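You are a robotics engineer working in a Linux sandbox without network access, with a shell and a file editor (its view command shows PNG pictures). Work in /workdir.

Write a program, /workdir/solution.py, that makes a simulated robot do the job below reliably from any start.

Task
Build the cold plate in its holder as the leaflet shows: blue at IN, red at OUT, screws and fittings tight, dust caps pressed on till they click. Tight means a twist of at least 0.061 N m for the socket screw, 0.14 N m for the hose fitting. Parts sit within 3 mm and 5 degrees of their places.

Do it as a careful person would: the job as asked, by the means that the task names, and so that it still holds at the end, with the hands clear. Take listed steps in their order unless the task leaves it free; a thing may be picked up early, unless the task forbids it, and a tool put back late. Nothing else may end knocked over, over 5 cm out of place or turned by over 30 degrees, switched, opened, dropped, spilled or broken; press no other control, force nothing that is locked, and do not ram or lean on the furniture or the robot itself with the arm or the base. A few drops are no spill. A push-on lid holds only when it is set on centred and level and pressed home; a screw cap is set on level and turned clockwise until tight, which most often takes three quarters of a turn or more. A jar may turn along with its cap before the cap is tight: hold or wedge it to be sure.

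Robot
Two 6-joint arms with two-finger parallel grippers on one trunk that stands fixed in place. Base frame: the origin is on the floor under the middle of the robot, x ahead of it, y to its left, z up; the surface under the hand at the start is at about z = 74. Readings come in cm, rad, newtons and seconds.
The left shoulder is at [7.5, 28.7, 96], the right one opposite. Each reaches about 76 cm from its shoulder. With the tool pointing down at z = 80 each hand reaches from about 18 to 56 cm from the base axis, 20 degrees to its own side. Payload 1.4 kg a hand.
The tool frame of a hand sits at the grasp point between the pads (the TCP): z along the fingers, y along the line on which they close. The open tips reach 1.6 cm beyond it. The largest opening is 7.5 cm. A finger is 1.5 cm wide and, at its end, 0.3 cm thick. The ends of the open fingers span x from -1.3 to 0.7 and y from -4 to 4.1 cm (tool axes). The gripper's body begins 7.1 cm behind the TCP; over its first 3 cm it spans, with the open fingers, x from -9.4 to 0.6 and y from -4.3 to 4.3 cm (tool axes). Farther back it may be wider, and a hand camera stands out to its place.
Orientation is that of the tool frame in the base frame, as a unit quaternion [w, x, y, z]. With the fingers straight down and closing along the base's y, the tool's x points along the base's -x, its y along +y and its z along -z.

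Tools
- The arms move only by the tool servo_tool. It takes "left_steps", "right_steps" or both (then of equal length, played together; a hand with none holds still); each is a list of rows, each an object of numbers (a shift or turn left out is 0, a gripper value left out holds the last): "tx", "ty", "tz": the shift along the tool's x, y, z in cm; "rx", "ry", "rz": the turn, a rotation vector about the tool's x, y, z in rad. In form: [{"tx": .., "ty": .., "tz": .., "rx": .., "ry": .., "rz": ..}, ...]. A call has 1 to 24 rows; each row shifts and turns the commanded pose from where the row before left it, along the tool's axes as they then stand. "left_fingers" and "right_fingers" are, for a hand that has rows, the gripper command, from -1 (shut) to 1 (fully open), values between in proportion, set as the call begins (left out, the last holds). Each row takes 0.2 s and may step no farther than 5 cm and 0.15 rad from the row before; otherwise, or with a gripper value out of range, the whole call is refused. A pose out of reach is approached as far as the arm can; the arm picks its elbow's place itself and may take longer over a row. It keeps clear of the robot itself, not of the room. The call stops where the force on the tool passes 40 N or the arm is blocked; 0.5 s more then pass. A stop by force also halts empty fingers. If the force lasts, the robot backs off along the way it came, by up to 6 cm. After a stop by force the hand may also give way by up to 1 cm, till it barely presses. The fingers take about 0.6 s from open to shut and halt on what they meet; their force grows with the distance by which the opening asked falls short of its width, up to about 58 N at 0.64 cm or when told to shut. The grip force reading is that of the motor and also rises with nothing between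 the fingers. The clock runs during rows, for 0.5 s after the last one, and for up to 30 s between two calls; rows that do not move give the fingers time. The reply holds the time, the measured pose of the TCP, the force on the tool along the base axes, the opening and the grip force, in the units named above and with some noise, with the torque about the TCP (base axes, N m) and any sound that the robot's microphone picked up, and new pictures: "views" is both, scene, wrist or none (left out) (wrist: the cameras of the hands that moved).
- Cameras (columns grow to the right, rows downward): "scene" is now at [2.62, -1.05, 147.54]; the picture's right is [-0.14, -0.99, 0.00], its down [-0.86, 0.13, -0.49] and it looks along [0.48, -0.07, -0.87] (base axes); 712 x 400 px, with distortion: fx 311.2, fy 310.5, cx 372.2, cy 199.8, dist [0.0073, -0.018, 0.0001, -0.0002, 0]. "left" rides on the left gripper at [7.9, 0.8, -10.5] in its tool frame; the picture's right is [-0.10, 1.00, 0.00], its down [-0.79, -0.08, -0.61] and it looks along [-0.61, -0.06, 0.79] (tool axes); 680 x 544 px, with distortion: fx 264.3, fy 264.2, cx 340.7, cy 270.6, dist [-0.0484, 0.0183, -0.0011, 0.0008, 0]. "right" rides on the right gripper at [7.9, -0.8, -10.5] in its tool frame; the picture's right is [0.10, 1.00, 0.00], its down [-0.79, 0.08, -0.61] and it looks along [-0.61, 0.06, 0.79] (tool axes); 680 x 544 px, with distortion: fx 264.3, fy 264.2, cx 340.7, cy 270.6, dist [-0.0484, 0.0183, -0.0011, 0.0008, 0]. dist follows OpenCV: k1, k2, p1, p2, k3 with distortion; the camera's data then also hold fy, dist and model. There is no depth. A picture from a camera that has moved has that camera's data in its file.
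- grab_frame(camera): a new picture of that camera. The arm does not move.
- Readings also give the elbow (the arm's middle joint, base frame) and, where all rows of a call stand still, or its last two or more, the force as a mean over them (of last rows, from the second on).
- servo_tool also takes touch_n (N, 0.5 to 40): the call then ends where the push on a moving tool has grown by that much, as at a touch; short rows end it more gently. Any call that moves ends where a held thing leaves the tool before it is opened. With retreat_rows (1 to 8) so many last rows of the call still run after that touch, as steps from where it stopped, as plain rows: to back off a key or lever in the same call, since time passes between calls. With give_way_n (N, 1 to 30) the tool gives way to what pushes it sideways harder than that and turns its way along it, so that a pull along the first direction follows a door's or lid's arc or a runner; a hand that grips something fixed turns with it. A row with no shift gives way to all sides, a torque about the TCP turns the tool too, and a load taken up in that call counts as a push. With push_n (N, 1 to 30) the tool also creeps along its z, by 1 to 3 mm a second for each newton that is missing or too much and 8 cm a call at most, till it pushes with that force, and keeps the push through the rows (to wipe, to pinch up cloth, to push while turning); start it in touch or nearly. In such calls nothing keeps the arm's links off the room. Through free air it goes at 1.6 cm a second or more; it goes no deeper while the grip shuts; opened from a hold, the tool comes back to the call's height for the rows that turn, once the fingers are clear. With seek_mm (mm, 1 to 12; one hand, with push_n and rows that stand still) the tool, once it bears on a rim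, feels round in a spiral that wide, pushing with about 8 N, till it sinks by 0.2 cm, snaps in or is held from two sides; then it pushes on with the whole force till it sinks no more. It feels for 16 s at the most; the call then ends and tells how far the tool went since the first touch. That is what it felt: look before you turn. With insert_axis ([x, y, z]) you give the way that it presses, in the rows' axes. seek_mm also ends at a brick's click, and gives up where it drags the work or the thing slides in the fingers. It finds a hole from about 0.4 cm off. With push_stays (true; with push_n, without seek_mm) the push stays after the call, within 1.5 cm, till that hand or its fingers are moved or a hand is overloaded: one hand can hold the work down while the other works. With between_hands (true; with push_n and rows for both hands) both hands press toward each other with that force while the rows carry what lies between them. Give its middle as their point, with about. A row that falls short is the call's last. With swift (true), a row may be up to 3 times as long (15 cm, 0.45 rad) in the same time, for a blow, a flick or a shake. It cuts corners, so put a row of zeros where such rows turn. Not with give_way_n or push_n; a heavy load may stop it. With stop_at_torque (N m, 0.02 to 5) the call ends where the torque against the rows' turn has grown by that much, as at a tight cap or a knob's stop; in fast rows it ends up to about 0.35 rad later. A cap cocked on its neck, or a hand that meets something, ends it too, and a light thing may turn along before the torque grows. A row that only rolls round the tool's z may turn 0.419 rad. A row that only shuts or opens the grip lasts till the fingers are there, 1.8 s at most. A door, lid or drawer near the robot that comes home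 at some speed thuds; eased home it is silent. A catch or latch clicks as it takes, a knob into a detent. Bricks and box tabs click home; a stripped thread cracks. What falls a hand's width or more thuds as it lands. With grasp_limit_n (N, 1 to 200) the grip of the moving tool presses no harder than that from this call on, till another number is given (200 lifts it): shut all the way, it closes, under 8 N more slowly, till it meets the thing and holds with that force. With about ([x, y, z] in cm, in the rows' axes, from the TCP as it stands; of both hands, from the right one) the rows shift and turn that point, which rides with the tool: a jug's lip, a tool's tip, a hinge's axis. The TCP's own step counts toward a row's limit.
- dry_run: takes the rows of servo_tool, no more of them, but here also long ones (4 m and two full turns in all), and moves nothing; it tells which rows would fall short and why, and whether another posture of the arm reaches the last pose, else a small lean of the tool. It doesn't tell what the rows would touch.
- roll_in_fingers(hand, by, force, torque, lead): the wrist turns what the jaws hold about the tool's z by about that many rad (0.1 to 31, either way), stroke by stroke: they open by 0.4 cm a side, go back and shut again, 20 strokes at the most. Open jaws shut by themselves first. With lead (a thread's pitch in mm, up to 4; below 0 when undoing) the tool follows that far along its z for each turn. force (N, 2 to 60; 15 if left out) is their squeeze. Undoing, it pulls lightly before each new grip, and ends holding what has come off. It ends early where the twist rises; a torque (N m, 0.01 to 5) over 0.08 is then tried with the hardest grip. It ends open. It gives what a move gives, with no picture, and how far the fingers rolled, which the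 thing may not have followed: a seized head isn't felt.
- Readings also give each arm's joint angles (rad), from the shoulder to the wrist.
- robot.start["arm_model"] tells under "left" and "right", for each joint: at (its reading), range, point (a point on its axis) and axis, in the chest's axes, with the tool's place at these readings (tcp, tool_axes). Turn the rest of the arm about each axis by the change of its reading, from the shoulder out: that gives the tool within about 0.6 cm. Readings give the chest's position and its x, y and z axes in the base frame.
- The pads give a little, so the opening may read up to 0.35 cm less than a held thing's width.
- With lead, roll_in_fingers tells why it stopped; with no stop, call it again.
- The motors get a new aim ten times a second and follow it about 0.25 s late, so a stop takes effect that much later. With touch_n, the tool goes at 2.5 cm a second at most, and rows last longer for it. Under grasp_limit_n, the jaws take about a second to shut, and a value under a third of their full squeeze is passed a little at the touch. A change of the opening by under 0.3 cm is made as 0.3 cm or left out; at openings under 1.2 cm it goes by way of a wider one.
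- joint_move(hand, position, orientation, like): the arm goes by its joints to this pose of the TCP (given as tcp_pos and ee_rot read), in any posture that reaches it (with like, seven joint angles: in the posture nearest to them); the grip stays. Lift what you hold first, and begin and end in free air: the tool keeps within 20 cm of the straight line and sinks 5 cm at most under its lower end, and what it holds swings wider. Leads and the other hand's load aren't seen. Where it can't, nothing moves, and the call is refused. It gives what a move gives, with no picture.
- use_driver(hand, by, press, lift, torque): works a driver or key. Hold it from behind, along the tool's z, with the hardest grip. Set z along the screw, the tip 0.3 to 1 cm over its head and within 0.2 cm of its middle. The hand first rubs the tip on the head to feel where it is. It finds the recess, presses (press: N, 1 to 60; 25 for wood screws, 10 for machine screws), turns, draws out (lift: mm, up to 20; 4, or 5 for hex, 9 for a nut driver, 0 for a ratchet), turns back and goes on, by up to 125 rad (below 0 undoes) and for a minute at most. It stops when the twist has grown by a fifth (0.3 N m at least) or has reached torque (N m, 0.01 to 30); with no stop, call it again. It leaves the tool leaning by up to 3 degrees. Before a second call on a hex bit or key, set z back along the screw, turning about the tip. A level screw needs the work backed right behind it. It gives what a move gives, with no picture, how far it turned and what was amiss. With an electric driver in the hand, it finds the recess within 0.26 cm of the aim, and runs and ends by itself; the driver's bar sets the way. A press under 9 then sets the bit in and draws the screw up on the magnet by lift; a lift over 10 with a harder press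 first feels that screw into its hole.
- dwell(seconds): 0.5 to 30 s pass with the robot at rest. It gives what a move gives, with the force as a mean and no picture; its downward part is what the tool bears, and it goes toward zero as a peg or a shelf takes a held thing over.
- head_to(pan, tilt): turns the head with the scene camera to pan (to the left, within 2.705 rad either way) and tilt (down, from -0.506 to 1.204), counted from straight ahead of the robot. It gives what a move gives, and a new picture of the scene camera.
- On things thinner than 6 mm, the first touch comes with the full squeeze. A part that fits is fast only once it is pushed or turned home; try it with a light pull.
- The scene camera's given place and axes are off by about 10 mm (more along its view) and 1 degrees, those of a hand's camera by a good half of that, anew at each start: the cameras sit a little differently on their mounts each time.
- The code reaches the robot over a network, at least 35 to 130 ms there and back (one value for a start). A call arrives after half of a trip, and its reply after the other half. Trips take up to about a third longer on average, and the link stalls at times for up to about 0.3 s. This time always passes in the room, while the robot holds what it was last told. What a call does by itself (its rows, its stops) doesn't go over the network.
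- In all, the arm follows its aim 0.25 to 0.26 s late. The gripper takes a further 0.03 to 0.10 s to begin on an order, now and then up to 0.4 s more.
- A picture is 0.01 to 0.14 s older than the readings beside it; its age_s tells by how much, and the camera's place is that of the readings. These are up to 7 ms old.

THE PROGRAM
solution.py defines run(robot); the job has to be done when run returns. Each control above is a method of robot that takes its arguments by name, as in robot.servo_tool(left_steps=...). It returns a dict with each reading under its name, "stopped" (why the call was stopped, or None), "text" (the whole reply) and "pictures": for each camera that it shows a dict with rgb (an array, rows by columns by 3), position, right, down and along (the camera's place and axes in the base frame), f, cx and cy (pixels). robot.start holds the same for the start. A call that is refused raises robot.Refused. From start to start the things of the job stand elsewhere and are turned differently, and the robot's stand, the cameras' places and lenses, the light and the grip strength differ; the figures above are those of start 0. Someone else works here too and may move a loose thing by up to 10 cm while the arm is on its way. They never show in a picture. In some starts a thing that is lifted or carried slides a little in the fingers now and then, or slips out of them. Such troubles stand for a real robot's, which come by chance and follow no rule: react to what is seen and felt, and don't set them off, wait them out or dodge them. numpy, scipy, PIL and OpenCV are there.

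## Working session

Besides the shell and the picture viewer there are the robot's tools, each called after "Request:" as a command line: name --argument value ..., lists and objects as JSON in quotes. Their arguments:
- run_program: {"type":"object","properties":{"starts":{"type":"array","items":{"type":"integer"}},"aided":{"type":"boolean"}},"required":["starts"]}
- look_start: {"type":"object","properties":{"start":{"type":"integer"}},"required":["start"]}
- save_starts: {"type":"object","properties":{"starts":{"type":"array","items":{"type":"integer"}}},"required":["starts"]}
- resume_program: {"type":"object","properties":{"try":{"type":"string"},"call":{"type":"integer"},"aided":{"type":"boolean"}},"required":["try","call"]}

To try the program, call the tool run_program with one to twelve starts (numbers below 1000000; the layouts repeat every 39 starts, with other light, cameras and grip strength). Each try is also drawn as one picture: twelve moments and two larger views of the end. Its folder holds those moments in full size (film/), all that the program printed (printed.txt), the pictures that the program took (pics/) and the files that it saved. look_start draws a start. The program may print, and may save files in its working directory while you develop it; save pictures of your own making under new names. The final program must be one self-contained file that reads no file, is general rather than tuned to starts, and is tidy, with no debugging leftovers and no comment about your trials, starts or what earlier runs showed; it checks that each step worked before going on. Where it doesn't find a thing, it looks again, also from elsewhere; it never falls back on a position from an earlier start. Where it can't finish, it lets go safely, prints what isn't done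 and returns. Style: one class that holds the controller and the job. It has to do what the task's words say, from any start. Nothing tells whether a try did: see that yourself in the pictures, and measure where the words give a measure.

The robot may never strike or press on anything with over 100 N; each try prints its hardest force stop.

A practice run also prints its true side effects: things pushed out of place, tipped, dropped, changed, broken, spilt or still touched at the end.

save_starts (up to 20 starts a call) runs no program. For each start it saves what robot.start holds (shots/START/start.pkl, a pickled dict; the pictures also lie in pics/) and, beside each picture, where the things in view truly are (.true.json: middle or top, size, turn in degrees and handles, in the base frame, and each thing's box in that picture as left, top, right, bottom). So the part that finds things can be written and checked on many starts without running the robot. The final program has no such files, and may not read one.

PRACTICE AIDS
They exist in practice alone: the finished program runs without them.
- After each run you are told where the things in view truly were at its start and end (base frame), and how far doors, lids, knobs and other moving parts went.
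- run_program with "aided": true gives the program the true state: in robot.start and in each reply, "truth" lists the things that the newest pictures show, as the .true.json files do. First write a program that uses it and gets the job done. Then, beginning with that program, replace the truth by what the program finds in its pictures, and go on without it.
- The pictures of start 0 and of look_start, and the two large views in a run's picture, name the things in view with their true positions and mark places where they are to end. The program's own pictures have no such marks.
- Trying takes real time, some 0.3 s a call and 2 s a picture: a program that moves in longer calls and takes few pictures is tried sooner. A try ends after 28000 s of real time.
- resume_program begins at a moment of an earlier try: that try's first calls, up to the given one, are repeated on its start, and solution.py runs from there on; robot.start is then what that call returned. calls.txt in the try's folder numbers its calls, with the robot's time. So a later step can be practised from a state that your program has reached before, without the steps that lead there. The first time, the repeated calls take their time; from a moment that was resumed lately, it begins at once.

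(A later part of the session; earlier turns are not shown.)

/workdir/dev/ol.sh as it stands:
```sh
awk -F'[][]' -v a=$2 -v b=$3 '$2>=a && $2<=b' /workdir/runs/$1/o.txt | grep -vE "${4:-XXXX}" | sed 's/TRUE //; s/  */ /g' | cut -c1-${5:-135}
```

Request:
run_program --starts '[195,196,198,200,202,203,204,206,207,208,209,210]' --aided true

```text
start 195: the program ran to its end; ended at 2351 s after 1116 calls; force stops 1, the hardest at 40 N; side effects: none; picture: runs/051_start195/film.png
truly, at the start (base frame, cm): copper base plate middle [48.0, 16.8, 74.9], turned 105.0 degrees; skived fin insert middle [33.9, 3.3, 74.6], turned -160.0 degrees; skived fin insert middle [57.3, 15.0, 74.6], turned 40.0 degrees; fibre gasket middle [36.5, 16.0, 75.8], turned -90.0 degrees; manifold block middle [50.6, 31.5, 74.8], turned -135.0 degrees; socket screw middle [32.5, -18.7, 74.3], turned 124.0 degrees; socket screw middle [30.7, -13.2, 74.3], turned -146.0 degrees; socket screw middle [31.4, -35.5, 74.3], turned -134.0 degrees; socket screw middle [34.0, -32.0, 74.3], turned -61.0 degrees; hose fitting middle [31.4, -7.5, 75.1], turned -97.0 degrees; dust cap middle [57.3, -12.4, 74.7], turned 34.0 degrees; hose fitting middle [52.5, -28.1, 75.1], turned -105.0 degrees; dust cap middle [48.1, -25.6, 74.7], turned 72.0 degrees; hex driver middle [45.1, -34.1, 80.9], turned -90.0 degrees; fansink leaflet middle [70.6, -25.0, 87.3], turned 90.0 degrees
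truly, at the end (base frame, cm): copper base plate middle [48.5, -2.0, 75.7], turned 90.0 degrees; fibre gasket middle [48.4, -2.0, 75.7], turned -90.0 degrees; manifold block middle [48.4, -2.0, 76.6], turned -90.0 degrees; socket screw middle [46.5, -6.8, 76.5], turned 5.0 degrees; socket screw middle [46.5, 2.8, 76.5], turned 50.0 degrees; socket screw middle [50.5, -6.8, 76.5], turned -64.0 degrees; socket screw middle [50.5, 2.8, 76.5], turned 107.0 degrees; hose fitting middle [48.4, 0.4, 78.5], turned -67.0 degrees; dust cap middle [48.4, 0.4, 79.5], turned 153.0 degrees; hose fitting middle [48.4, -4.4, 78.5], turned -180.0 degrees; dust cap middle [48.4, -4.4, 79.5], turned -179.0 degrees; hex driver middle [45.1, -34.1, 80.9], turned -90.0 degrees

start 196: the program ran to its end; ended at 3012 s after 1409 calls; force stops 0; side effects: none; picture: runs/051_start196/film.png
truly, at the start (base frame, cm): copper base plate middle [51.2, 18.9, 74.9], turned -6.0 degrees; skived fin insert middle [35.7, 31.5, 74.6], turned -1.0 degrees; skived fin insert middle [36.9, 6.9, 74.6], turned 173.0 degrees; fibre gasket middle [36.5, 21.0, 75.8], turned -90.0 degrees; manifold block middle [41.4, 41.9, 74.8], turned -107.0 degrees; socket screw middle [38.4, -14.4, 74.3], turned -101.0 degrees; socket screw middle [35.7, -4.6, 74.3], turned -147.0 degrees; socket screw middle [31.4, -6.7, 74.3], turned -64.0 degrees; socket screw middle [40.9, -33.5, 74.3], turned -141.0 degrees; hose fitting middle [43.5, -12.6, 76.3], turned -90.0 degrees; dust cap middle [58.3, -10.2, 74.7], turned 162.0 degrees; hose fitting middle [48.7, -23.8, 75.1], turned 84.0 degrees; dust cap middle [54.6, -10.8, 74.7], turned 86.0 degrees; hex driver middle [45.1, -29.1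, 80.9], turned -90.0 degrees; cold plate leaflet middle [72.4, 25.3, 87.3], turned -82.0 degrees; fansink leaflet middle [70.6, -20.0, 87.3], turned 90.0 degrees
truly, at the end (base frame, cm): copper base plate middle [48.5, 3.0, 75.7], turned -90.0 degrees; fibre gasket middle [48.5, 3.0, 75.7], turned -90.0 degrees; manifold block middle [48.5, 3.0, 76.6], turned -90.0 degrees; socket screw middle [50.5, 7.8, 76.5], turned -91.0 degrees; socket screw middle [46.5, 7.8, 76.5], turned 43.0 degrees; socket screw middle [46.5, -1.8, 76.5], turned -132.0 degrees; socket screw middle [50.5, -1.8, 76.5], turned 137.0 degrees; hose fitting middle [48.5, 5.4, 78.5], turned 180.0 degrees; dust cap middle [48.5, 5.4, 79.5], turned 117.0 degrees; hose fitting middle [48.5, 0.6, 78.5], turned -147.0 degrees; dust cap middle [48.5, 0.6, 79.5], turned 92.0 degrees; hex driver middle [45.1, -29.1, 80.9], turned -90.0 degrees

start 198: the program ran to its end; ended at 2619 s after 1185 calls; force stops 0; side effects: none; picture: runs/051_start198/film.png
truly, at the start (base frame, cm): copper base plate middle [38.7, 14.1, 74.9], turned -55.0 degrees; skived fin insert middle [28.0, 6.3, 74.6], turned 164.0 degrees; skived fin insert middle [42.4, -15.9, 74.6], turned 111.0 degrees; fibre gasket middle [26.5, 16.0, 75.8], turned -90.0 degrees; manifold block middle [29.0, 31.5, 74.8], turned 53.0 degrees; socket screw middle [21.3, -4.8, 74.3], turned -173.0 degrees; socket screw middle [29.7, -28.6, 74.3], turned 148.0 degrees; socket screw middle [28.3, -21.7, 74.3], turned -95.0 degrees; socket screw middle [26.1, -27.1, 74.6], turned -75.0 degrees; hose fitting middle [26.5, -2.7, 75.1], turned 154.0 degrees; dust cap middle [49.5, 3.8, 74.7], turned 71.0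 degrees; hose fitting middle [45.7, -23.9, 75.1], turned -72.0 degrees; dust cap middle [38.3, -25.7, 75.0], turned -106.0 degrees; hex driver middle [35.1, -34.1, 80.9], turned -90.0 degrees; fansink leaflet middle [60.6, -25.0, 87.3], turned 90.0 degrees; cold plate leaflet middle [58.6, 28.9, 87.3], turned -98.0 degrees
truly, at the end (base frame, cm): copper base plate middle [38.5, -2.0, 75.7], turned -90.0 degrees; fibre gasket middle [38.5, -2.0, 75.7], turned -90.0 degrees; manifold block middle [38.5, -2.0, 76.6], turned -90.0 degrees; socket screw middle [40.5, -6.8, 76.5], turned -83.0 degrees; socket screw middle [36.5, -6.8, 76.5], turned -147.0 degrees; socket screw middle [36.5, 2.8, 76.5], turned -108.0 degrees; socket screw middle [40.5, 2.8, 76.5], turned 47.0 degrees; hose fitting middle [38.5, 0.4, 78.5], turned 75.0 degrees; dust cap middle [38.5, 0.4, 79.5], turned 74.0 degrees; hose fitting middle [38.5, -4.4, 78.5], turned -79.0 degrees; dust cap middle [38.5, -4.4, 79.5], turned -86.0 degrees; hex driver middle [35.1, -34.1, 80.9], turned -90.0 degrees; cold plate leaflet middle [58.6, 28.9, 87.3], turned -98.0 degrees

start 200: the program ran to its end; ended at 2798 s after 1539 calls; force stops 0; side effects: none; picture: runs/051_start200/film.png
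truly, at the start (base frame, cm): copper base plate middle [57.7, 21.7, 74.9], turned -105.0 degrees; skived fin insert middle [61.0, -10.2, 74.6], turned 0.0 degrees; skived fin insert middle [47.0, 11.2, 74.6], turned -163.0 degrees; fibre gasket middle [46.5, 21.0, 75.8], turned -90.0 degrees; manifold block middle [49.2, 36.4, 74.8], turned -81.0 degrees; socket screw middle [39.5, 0.4, 74.3], turned 144.0 degrees; socket screw middle [45.5, -13.5, 75.7], turned -90.0 degrees; socket screw middle [41.4, -25.1, 74.3], turned 159.0 degrees; socket screw middle [49.5, -24.8, 74.3], turned -127.0 degrees; hose fitting middle [44.0, -0.9, 75.1], turned 172.0 degrees; dust cap middle [63.7, -16.8, 74.7], turned -145.0 degrees; hose fitting middle [48.8, -30.5, 75.1], turned 98.0 degrees; dust cap middle [61.2, -21.9, 74.7], turned -52.0 degrees; hex driver middle [55.1, -29.1, 80.9], turned -90.0 degrees
truly, at the end (base frame, cm): copper base plate middle [58.5, 3.0, 75.7], turned 90.0 degrees; fibre gasket middle [58.5, 3.1, 75.7], turned -90.0 degrees; manifold block middle [58.5, 3.1, 76.6], turned -90.0 degrees; socket screw middle [56.5, 7.8, 76.5], turned 105.0 degrees; socket screw middle [60.5, -1.8, 76.5], turned 175.0 degrees; socket screw middle [56.5, -1.8, 76.5], turned -168.0 degrees; socket screw middle [60.5, 7.8, 76.5], turned 60.0 degrees; hose fitting middle [58.5, 5.5, 78.5], turned 109.0 degrees; dust cap middle [58.5, 5.5, 79.5], turned -149.0 degrees; hose fitting middle [58.5, 0.7, 78.5], turned 177.0 degrees; dust cap middle [58.5, 0.7, 79.5], turned -151.0 degrees; hex driver middle [55.1, -29.1, 80.9], turned -90.0 degrees

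start 202: the program ran to its end; ended at 2620 s after 1229 calls; force stops 0; side effects: none; picture: runs/051_start202/film.png
truly, at the start (base frame, cm): copper base plate middle [46.9, 16.8, 74.9], turned 11.0 degrees; skived fin insert middle [51.2, -10.2, 74.6], turned 121.0 degrees; skived fin insert middle [34.6, -27.2, 74.6], turned 178.0 degrees; fibre gasket middle [31.5, 21.0, 75.8], turned -90.0 degrees; manifold block middle [49.9, 47.5, 74.8], turned -154.0 degrees; socket screw middle [28.7, -0.3, 74.3], turned 169.0 degrees; socket screw middle [33.6, 4.3, 74.3], turned -159.0 degrees; socket screw middle [27.8, -12.3, 74.3], turned 170.0 degrees; socket screw middle [33.3, -19.7, 74.3], turned -103.0 degrees; hose fitting middle [44.2, -13.7, 75.1], turned 131.0 degrees; dust cap middle [53.0, -5.1, 74.7], turned -85.0 degrees; hose fitting middle [38.5, -17.4, 76.3], turned -90.0 degrees; dust cap middle [45.9, -21.6, 75.0], turned -79.0 degrees; hex driver middle [40.1, -29.1, 80.9], turned -90.0 degrees; cold plate leaflet middle [68.9, 28.2, 87.3], turned -92.0 degrees
truly, at the end (base frame, cm): copper base plate middle [43.5, 3.0, 75.7], turned -90.0 degrees; fibre gasket middle [43.5, 3.0, 75.7], turned -90.0 degrees; manifold block middle [43.5, 3.0, 76.6], turned -90.0 degrees; socket screw middle [41.5, -1.8, 76.5], turned 63.0 degrees; socket screw middle [45.5, -1.8, 76.5], turned -83.0 degrees; socket screw middle [41.5, 7.8, 76.5], turned 70.0 degrees; socket screw middle [45.5, 7.8, 76.5], turned 89.0 degrees; hose fitting middle [43.5, 5.4, 78.5], turned 72.0 degrees; dust cap middle [43.5, 5.4, 79.5], turned 59.0 degrees; hose fitting middle [43.5, 0.6, 78.5], turned -130.0 degrees; dust cap middle [43.5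, 0.6, 79.5], turned -108.0 degrees; hex driver middle [40.1, -29.1, 80.9], turned -90.0 degrees

start 203: the program ran to its end; ended at 3427 s after 1501 calls; force stops 0; side effects: none; picture: runs/051_start203/film.png
truly, at the start (base frame, cm): copper base plate middle [50.7, 30.4, 74.9], turned -98.0 degrees; skived fin insert middle [40.9, 43.5, 74.6], turned -27.0 degrees; skived fin insert middle [47.0, 16.9, 74.6], turned 69.0 degrees; fibre gasket middle [41.5, 26.0, 75.8], turned -90.0 degrees; manifold block middle [52.4, 47.2, 74.8], turned -88.0 degrees; socket screw middle [48.3, -8.0, 75.7], turned 18.0 degrees; socket screw middle [40.3, 12.6, 74.3], turned -170.0 degrees; socket screw middle [40.5, -11.5, 75.7], turned -90.0 degrees; socket screw middle [45.2, -22.8, 74.3], turned -157.0 degrees; hose fitting middle [41.4, 5.9, 75.1], turned -20.0 degrees; dust cap middle [61.5, 4.9, 74.7], turned -122.0 degrees; hose fitting middle [55.7, -13.1, 75.1], turned 156.0 degrees; dust cap middle [54.0, -7.3, 74.7], turned 116.0 degrees; hex driver middle [50.1, -24.1, 80.9], turned -90.0 degrees
truly, at the end (base frame, cm): copper base plate middle [53.5, 8.0, 75.7], turned 90.0 degrees; skived fin insert middle [53.5, 10.1, 75.9], turned -91.0 degrees; skived fin insert middle [53.5, 5.9, 76.0], turned 90.0 degrees; fibre gasket middle [53.5, 8.0, 75.7], turned -90.0 degrees; manifold block middle [60.0, 6.9, 75.3], turned -90.0 degrees; socket screw middle [55.5, 3.2, 76.9], turned 49.0 degrees; socket screw middle [55.6, 14.1, 75.8], turned -175.0 degrees; hose fitting middle [41.2, 2.3, 75.6], turned -151.0 degrees; dust cap middle [36.3, 2.3, 74.7], turned 179.0 degrees; hose fitting middle [55.7, -13.1, 75.1], turned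 156.0 degrees; dust cap middle [54.0, -7.3, 74.7], turned 116.0 degrees; hex driver middle [50.1, -24.1, 80.9], turned -90.0 degrees

start 204: the program ran to its end; ended at 2932 s after 1448 calls; force stops 0; side effects: none; picture: runs/051_start204/film.png
truly, at the start (base frame, cm): copper base plate middle [53.2, 15.2, 74.9], turned -67.0 degrees; skived fin insert middle [38.9, 0.6, 74.6], turned -93.0 degrees; skived fin insert middle [58.5, 3.8, 74.6], turned -170.0 degrees; fibre gasket middle [36.5, 16.0, 75.8], turned -90.0 degrees; manifold block middle [56.3, 31.9, 74.8], turned 72.0 degrees; socket screw middle [38.2, -7.7, 74.3], turned -158.0 degrees; socket screw middle [51.6, -25.6, 74.3], turned -102.0 degrees; socket screw middle [30.7, -26.8, 74.3], turned -151.0 degrees; socket screw middle [38.7, -34.1, 74.3], turned -173.0 degrees; hose fitting middle [55.8, -21.3, 75.1], turned 178.0 degrees; dust cap middle [56.7, -15.8, 74.7], turned 78.0 degrees; hose fitting middle [50.3, -16.3, 75.1], turned 150.0 degrees; dust cap middle [57.0, -27.8, 74.7], turned 28.0 degrees; hex driver middle [45.1, -34.1, 80.9], turned -90.0 degrees; fansink leaflet middle [70.6, -25.0, 87.3], turned 90.0 degrees
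truly, at the end (base frame, cm): copper base plate middle [48.5, -2.0, 75.7], turned -90.0 degrees; fibre gasket middle [48.5, -2.0, 75.7], turned -90.0 degrees; manifold block middle [48.5, -1.9, 76.6], turned -90.0 degrees; socket screw middle [50.5, 2.8, 76.5], turned -143.0 degrees; socket screw middle [46.5, -6.8, 76.5], turned -124.0 degrees; socket screw middle [46.5, 2.8, 76.5], turned -120.0 degrees; socket screw middle [50.5, -6.8, 76.5], turned 117.0 degrees; hose fitting middle [48.5, 0.5, 78.5], turned -65.0 degrees; dust cap middle [48.5, 0.5, 79.5], turned -179.0 degrees; hose fitting middle [48.5, -4.3, 78.5], turned -150.0 degrees; dust cap middle [48.5, -4.3, 79.5], turned -152.0 degrees; hex driver middle [45.1, -34.1, 80.9], turned -90.0 degrees

start 206: the program ran to its end; ended at 2597 s after 1377 calls; force stops 0; side effects: none; picture: runs/051_start206/film.png
truly, at the start (base frame, cm): copper base plate middle [51.7, 22.0, 74.9], turned 115.0 degrees; skived fin insert middle [65.4, 11.9, 74.6], turned 26.0 degrees; skived fin insert middle [42.8, 3.8, 74.6], turned 76.0 degrees; fibre gasket middle [41.5, 21.0, 75.8], turned -90.0 degrees; manifold block middle [48.9, 40.8, 74.8], turned 30.0 degrees; socket screw middle [37.5, -3.7, 74.3], turned -147.0 degrees; socket screw middle [37.8, 2.5, 74.3], turned -91.0 degrees; socket screw middle [35.2, -8.9, 74.3], turned -116.0 degrees; socket screw middle [35.9, -12.3, 74.3], turned -110.0 degrees; hose fitting middle [53.6, -3.8, 75.9], turned -14.0 degrees; dust cap middle [60.5, -9.2, 74.7], turned 117.0 degrees; hose fitting middle [48.5, -17.4, 76.3], turned -90.0 degrees; dust cap middle [54.2, -17.8, 74.7], turned -156.0 degrees; hex driver middle [50.1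, -29.1, 80.9], turned -90.0 degrees
truly, at the end (base frame, cm): copper base plate middle [53.5, 3.0, 75.7], turned 90.0 degrees; fibre gasket middle [53.5, 3.0, 75.7], turned -90.0 degrees; manifold block middle [53.5, 3.0, 76.6], turned -91.0 degrees; socket screw middle [51.5, 7.8, 76.5], turned 177.0 degrees; socket screw middle [55.5, -1.8, 76.5], turned 123.0 degrees; socket screw middle [51.5, -1.8, 76.5], turned 170.0 degrees; socket screw middle [55.5, 7.8, 76.5], turned -173.0 degrees; hose fitting middle [53.5, 5.4, 78.5], turned 105.0 degrees; dust cap middle [60.5, -9.2, 74.7], turned 117.0 degrees; hose fitting middle [53.5, 0.6, 78.9], turned -109.0 degrees; dust cap middle [54.2, -17.8, 74.7], turned -156.0 degrees; hex driver middle [50.1, -29.1, 80.9], turned -90.0 degrees; fansink leaflet middle [75.6, -20.0, 87.3], turned 90.0 degrees; cold plate leaflet middle [80.3, 26.8, 87.3], turned -94.0 degrees

start 207: the program ran to its end; ended at 2205 s after 1104 calls; force stops 0; side effects: none; picture: runs/051_start207/film.png
truly, at the start (base frame, cm): copper base plate middle [48.2, 31.0, 74.9], turned 101.0 degrees; skived fin insert middle [30.1, 20.3, 74.6], turned -71.0 degrees; skived fin insert middle [36.4, 19.3, 74.6], turned -90.0 degrees; fibre gasket middle [36.5, 31.0, 75.8], turned -90.0 degrees; manifold block middle [44.4, 46.9, 74.8], turned -161.0 degrees; socket screw middle [36.7, 10.4, 74.3], turned 164.0 degrees; socket screw middle [30.5, 4.6, 74.3], turned 165.0 degrees; socket screw middle [29.6, -0.9, 74.3], turned 177.0 degrees; socket screw middle [31.6, -13.4, 74.3], turned -104.0 degrees; hose fitting middle [40.0, -4.1, 75.1], turned -138.0 degrees; dust cap middle [55.0, -4.5, 74.7],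 turned 162.0 degrees; hose fitting middle [48.8, -14.1, 75.1], turned 93.0 degrees; dust cap middle [50.2, -9.1, 74.7], turned -162.0 degrees; hex driver middle [45.1, -19.1, 80.9], turned -90.0 degrees
truly, at the end (base frame, cm): copper base plate middle [48.5, 13.0, 75.7], turned 90.0 degrees; fibre gasket middle [48.5, 12.9, 75.7], turned 90.0 degrees; manifold block middle [48.5, 12.9, 76.6], turned -90.0 degrees; socket screw middle [50.5, 8.2, 76.5], turned 153.0 degrees; socket screw middle [50.5, 17.8, 76.5], turned 107.0 degrees; socket screw middle [46.5, 8.2, 76.5], turned -158.0 degrees; socket screw middle [46.5, 17.8, 76.5], turned -96.0 degrees; hose fitting middle [48.5, 15.3, 78.5], turned 104.0 degrees; dust cap middle [48.5, 15.3, 79.5], turned 105.0 degrees; hose fitting middle [48.5, 10.5, 78.5], turned -136.0 degrees; dust cap middle [48.5, 10.5, 79.5], turned 149.0 degrees; hex driver middle [45.1, -19.1, 80.9], turned -90.0 degrees

start 208: the program ran to its end; ended at 2439 s after 1131 calls; force stops 0; side effects: none; picture: runs/051_start208/film.png
truly, at the start (base frame, cm): copper base plate middle [41.4, 16.3, 74.9], turned 3.0 degrees; skived fin insert middle [54.9, 4.5, 74.6], turned 78.0 degrees; skived fin insert middle [27.6, 0.5, 74.6], turned 7.0 degrees; fibre gasket middle [31.5, 21.0, 75.8], turned -90.0 degrees; manifold block middle [42.8, 36.8, 74.8], turned -171.0 degrees; socket screw middle [24.6, -6.7, 74.3], turned 156.0 degrees; socket screw middle [34.1, -7.3, 74.3], turned -60.0 degrees; socket screw middle [25.7, -15.3, 74.3], turned -143.0 degrees; socket screw middle [30.2, -24.7, 74.3], turned -107.0 degrees; hose fitting middle [44.4, -12.2, 75.1], turned 164.0 degrees; dust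 cap middle [50.3, -11.0, 74.7], turned -66.0 degrees; hose fitting middle [47.1, -18.3, 75.1], turned -98.0 degrees; dust cap middle [51.6, -21.7, 74.7], turned -29.0 degrees; hex driver middle [40.1, -29.1, 80.9], turned -90.0 degrees; fansink leaflet middle [65.6, -20.0, 87.3], turned 90.0 degrees; cold plate leaflet middle [67.0, 31.2, 87.3], turned -87.0 degrees
truly, at the end (base frame, cm): copper base plate middle [43.5, 3.0, 75.7], turned -90.0 degrees; fibre gasket middle [43.5, 3.0, 75.7], turned -91.0 degrees; manifold block middle [43.5, 3.0, 76.6], turned -90.0 degrees; socket screw middle [45.5, 7.8, 76.5], turned 150.0 degrees; socket screw middle [41.5, 7.8, 76.5], turned 35.0 degrees; socket screw middle [41.5, -1.8, 76.5], turned 170.0 degrees; socket screw middle [45.5, -1.8, 76.5], turned -104.0 degrees; hose fitting middle [43.5, 5.4, 78.5], turned 89.0 degrees; dust cap middle [43.5, 5.4, 79.5], turned 73.0 degrees; hose fitting middle [43.5, 0.6, 78.5], turned -88.0 degrees; dust cap middle [43.5, 0.6, 79.5], turned -60.0 degrees; hex driver middle [40.1, -29.1, 80.9], turned -90.0 degrees

start 209: the program ran to its end; ended at 2604 s after 1272 calls; force stops 0; side effects: none; picture: runs/051_start209/film.png
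truly, at the start (base frame, cm): copper base plate middle [42.7, 6.4, 74.9], turned 152.0 degrees; skived fin insert middle [32.5, -10.1, 74.6], turned -139.0 degrees; skived fin insert middle [34.0, -35.6, 74.6], turned 60.0 degrees; fibre gasket middle [31.5, 11.0, 75.8], turned -90.0 degrees; manifold block middle [41.7, 23.5, 74.8], turned -107.0 degrees; socket screw middle [34.9, -20.3, 74.3], turned 174.0 degrees; socket screw middle [28.3, -16.8, 74.3], turned 170.0 degrees; socket screw middle [42.4, -33.0, 74.3], turned 75.0 degrees; socket screw middle [25.8, -22.9, 74.3], turned -133.0 degrees; hose fitting middle [36.8, -18.4, 75.0], turned -29.0 degrees; dust cap middle [50.6, -20.0, 74.7], turned 97.0 degrees; hose fitting middle [45.8, -22.5, 75.1], turned -110.0 degrees; dust cap middle [47.9, -27.3, 74.7], turned 171.0 degrees; hex driver middle [40.1, -39.1, 80.9], turned -90.0 degrees; fansink leaflet middle [65.6, -30.0, 87.3], turned 90.0 degrees
truly, at the end (base frame, cm): copper base plate middle [43.5, -7.0, 75.7], turned 90.0 degrees; fibre gasket middle [43.5, -7.0, 75.7], turned -90.0 degrees; manifold block middle [43.5, -7.0, 76.6], turned -90.0 degrees; socket screw middle [45.5, -11.8, 76.5], turned 165.0 degrees; socket screw middle [45.5, -2.2, 76.5], turned -82.0 degrees; socket screw middle [41.5, -11.8, 76.5], turned 139.0 degrees; socket screw middle [41.5, -2.2, 76.5], turned 126.0 degrees; hose fitting middle [43.5, -4.6, 78.5], turned -4.0 degrees; dust cap middle [43.5, -4.6, 79.5], turned -150.0 degrees; hose fitting middle [43.4, -9.4, 78.5], turned -154.0 degrees; dust cap middle [43.4, -9.4, 79.5], turned -149.0 degrees; hex driver middle [40.1, -39.1, 80.9], turned -90.0 degrees

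start 210: the program ran to its end; ended at 2927 s after 1366 calls; force stops 0; side effects: none; picture: runs/051_start210/film.png
truly, at the start (base frame, cm): copper base plate middle [47.6, 17.3, 74.9], turned 119.0 degrees; skived fin insert middle [59.2, 0.6, 74.6], turned 179.0 degrees; skived fin insert middle [35.0, -3.9, 74.6], turned 115.0 degrees; fibre gasket middle [36.5, 16.0, 75.8], turned -90.0 degrees; manifold block middle [57.5, 33.4, 74.8], turned 82.0 degrees; socket screw middle [38.2, -19.6, 74.3], turned 106.0 degrees; socket screw middle [31.7, -27.3, 74.3], turned -89.0 degrees; socket screw middle [37.4, -22.8, 74.3], turned 133.0 degrees; socket screw middle [31.7, -38.7, 74.3], turned -81.0 degrees; hose fitting middle [32.3, -10.3, 75.1], turned -71.0 degrees; dust cap middle [52.5, -16.5, 74.7], turned 68.0 degrees; hose fitting middle [39.9, -33.5, 75.1], turned -116.0 degrees; dust cap middle [57.2, -20.5, 74.7], turned -56.0 degrees; hex driver middle [45.1, -34.1, 80.9], turned -90.0 degrees
truly, at the end (base frame, cm): copper base plate middle [48.5, -2.0, 75.7], turned 90.0 degrees; fibre gasket middle [48.5, -2.0, 75.7], turned -90.0 degrees; manifold block middle [48.4, -2.0, 76.6], turned -90.0 degrees; socket screw middle [46.5, 2.8, 76.5], turned -161.0 degrees; socket screw middle [50.5, -6.8, 76.5], turned 128.0 degrees; socket screw middle [50.5, 2.8, 76.5], turned -157.0 degrees; socket screw middle [46.5, -6.8, 76.5], turned 168.0 degrees; hose fitting middle [48.4, 0.4, 78.5], turned -56.0 degrees; dust cap middle [48.4, 0.4, 79.5], turned 0.0 degrees; hose fitting middle [48.5, -4.4, 78.5], turned -179.0 degrees; dust cap middle [48.5, -4.4, 79.5], turned -90.0 degrees; hex driver middle [45.2,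 -33.9, 80.9], turned -87.0 degrees
```

```bash
cd /workdir && python dev/sm.py 051 900
```

```text
195/0 1116c 5794s: sv109 B f f G M> M S S S-t436 S> S S STOP512 T23 T23 T23 T21 F T23 F> F T23 C snap C> C STOP1109 snap DONE
196/1 1409c 6835s: sv111 B f f G M S> S S S>-t450 S-t468 S>-t492 S> S S>-t576 SNONE F>? sv620 S>-t627 S>-t642 S> X658 [658 screw has slipped out of fingers]? sv672 S> S T23 T23 T23 T23 F T23 F T23 C> C snap C X1252 [1252 red cap has slipped out of fingers]? sv1266 C [1338 red cap does not go into its seat] C> C snap DONE
198/3 1185c 5762s:?? sv123['red cap'] C> [123 right arm has no free way to [49.1 3.3 79.] C> B f f G M S S> S S> [466 right hand is held off its aim] S S> S T23 T23 T23 T23 F> F T23 F> F T23 C> C snap sv1148 C snap DONE
200/5 1539c 6736s:???? sv129['screw'] B f f-s307 f G M S S S sv578 S> S T14 T18 X886 X902 X910 T16 T17 F T16 F T15 C> C STOP1456 snap C> C snap DONE
202/7 1229c 5502s:? sv117 C> B f f [252 right arm has no free way to [41.2 6.3 80.] f G M> M S S> S S S> S T23 T23 T23 T23 F T23 F-t1042 F T23 C snap C snap DONE
203/8 1501c 4639s: sv118 C> B f-s246 f-s309 f f [454 fin does not go into its seat] f G M S-s666?? sv683 S S> S [813 screw does not line up with its seat] S S S> S-s997?????? sv1026['screw']?? sv1044 SNONE [1044 screw is not to be reached] S> S-s1110 S>-t1118-s1124???? sv1149['screw']?? sv1167 S>-t1177 S>-t1192?? sv1212 S>-t1233??????? sv1260['screw']??? sv1296 S>-t1298 S> [1312 left hand is held off its aim] S>-t1322 SNONE [1338 screw is not to be reached] S> S-s1404??? sv1421['screw']???? sv1442 S>-t1452 SNONE F> SNONE [1480 screw is not to be reached] SNONE F> X1497 [1497 blue fitting has slipped out of fingers] [1499 because screw could not be mounted. Not do] FAIL
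204/9 1448c 5864s:??? sv124['screw'] f> B f [209 fin does not line up with its seat] f f G [426 gasket does not go into its seat] G M S S>-t648 S S sv771 S T23 T23 T23 T23 F T23 F> F T23 C snap C> C snap DONE
206/11 1377c 7501s:? sv118 f> F> B f f-t280? sv294 f G M S> S S S S> S T19 T23 T21 T19 X1040 X1050 X1059 [1061 screw does not come tight] T19 X1081 X1086 F T19 F-t1326 F X1338-t1340 F CRASH1377 TimeoutError
207/12 1104c 5480s:? sv116 B f f G M S S> S S S T23 T23 T23 T23 F T23 F T23 C> C snap C> C STOP1080 snap DONE
208/13 1131c 5214s: sv112 f> X123 [123 fin has slipped out of fingers] f> B f f G M> M S> S S S S T23 T23 T23 T23 F T23 F T23 C snap C snap DONE
209/14 1272c 5801s:? sv114 B f f G [334 gasket does not go into its seat] G M S [465 screw does not line up with its seat] S S S> S S [634 right arm has no free way to [ 28.1 -18.3 ] S T23 T23 T23 T23 F> F T23 F T23 C> C snap C> C snap DONE
210/15 1366c 5721s:???? sv122['blue cap', 'screw'] f> B f f G M S-t374 S> S S> S S-t538 S-t554 S?????? sv655 S>-t657 S>-t671?? sv688 S>-t690 S> S T23 T23 T23 T21 F T22 F T23 C> C snap C snap DONE
```

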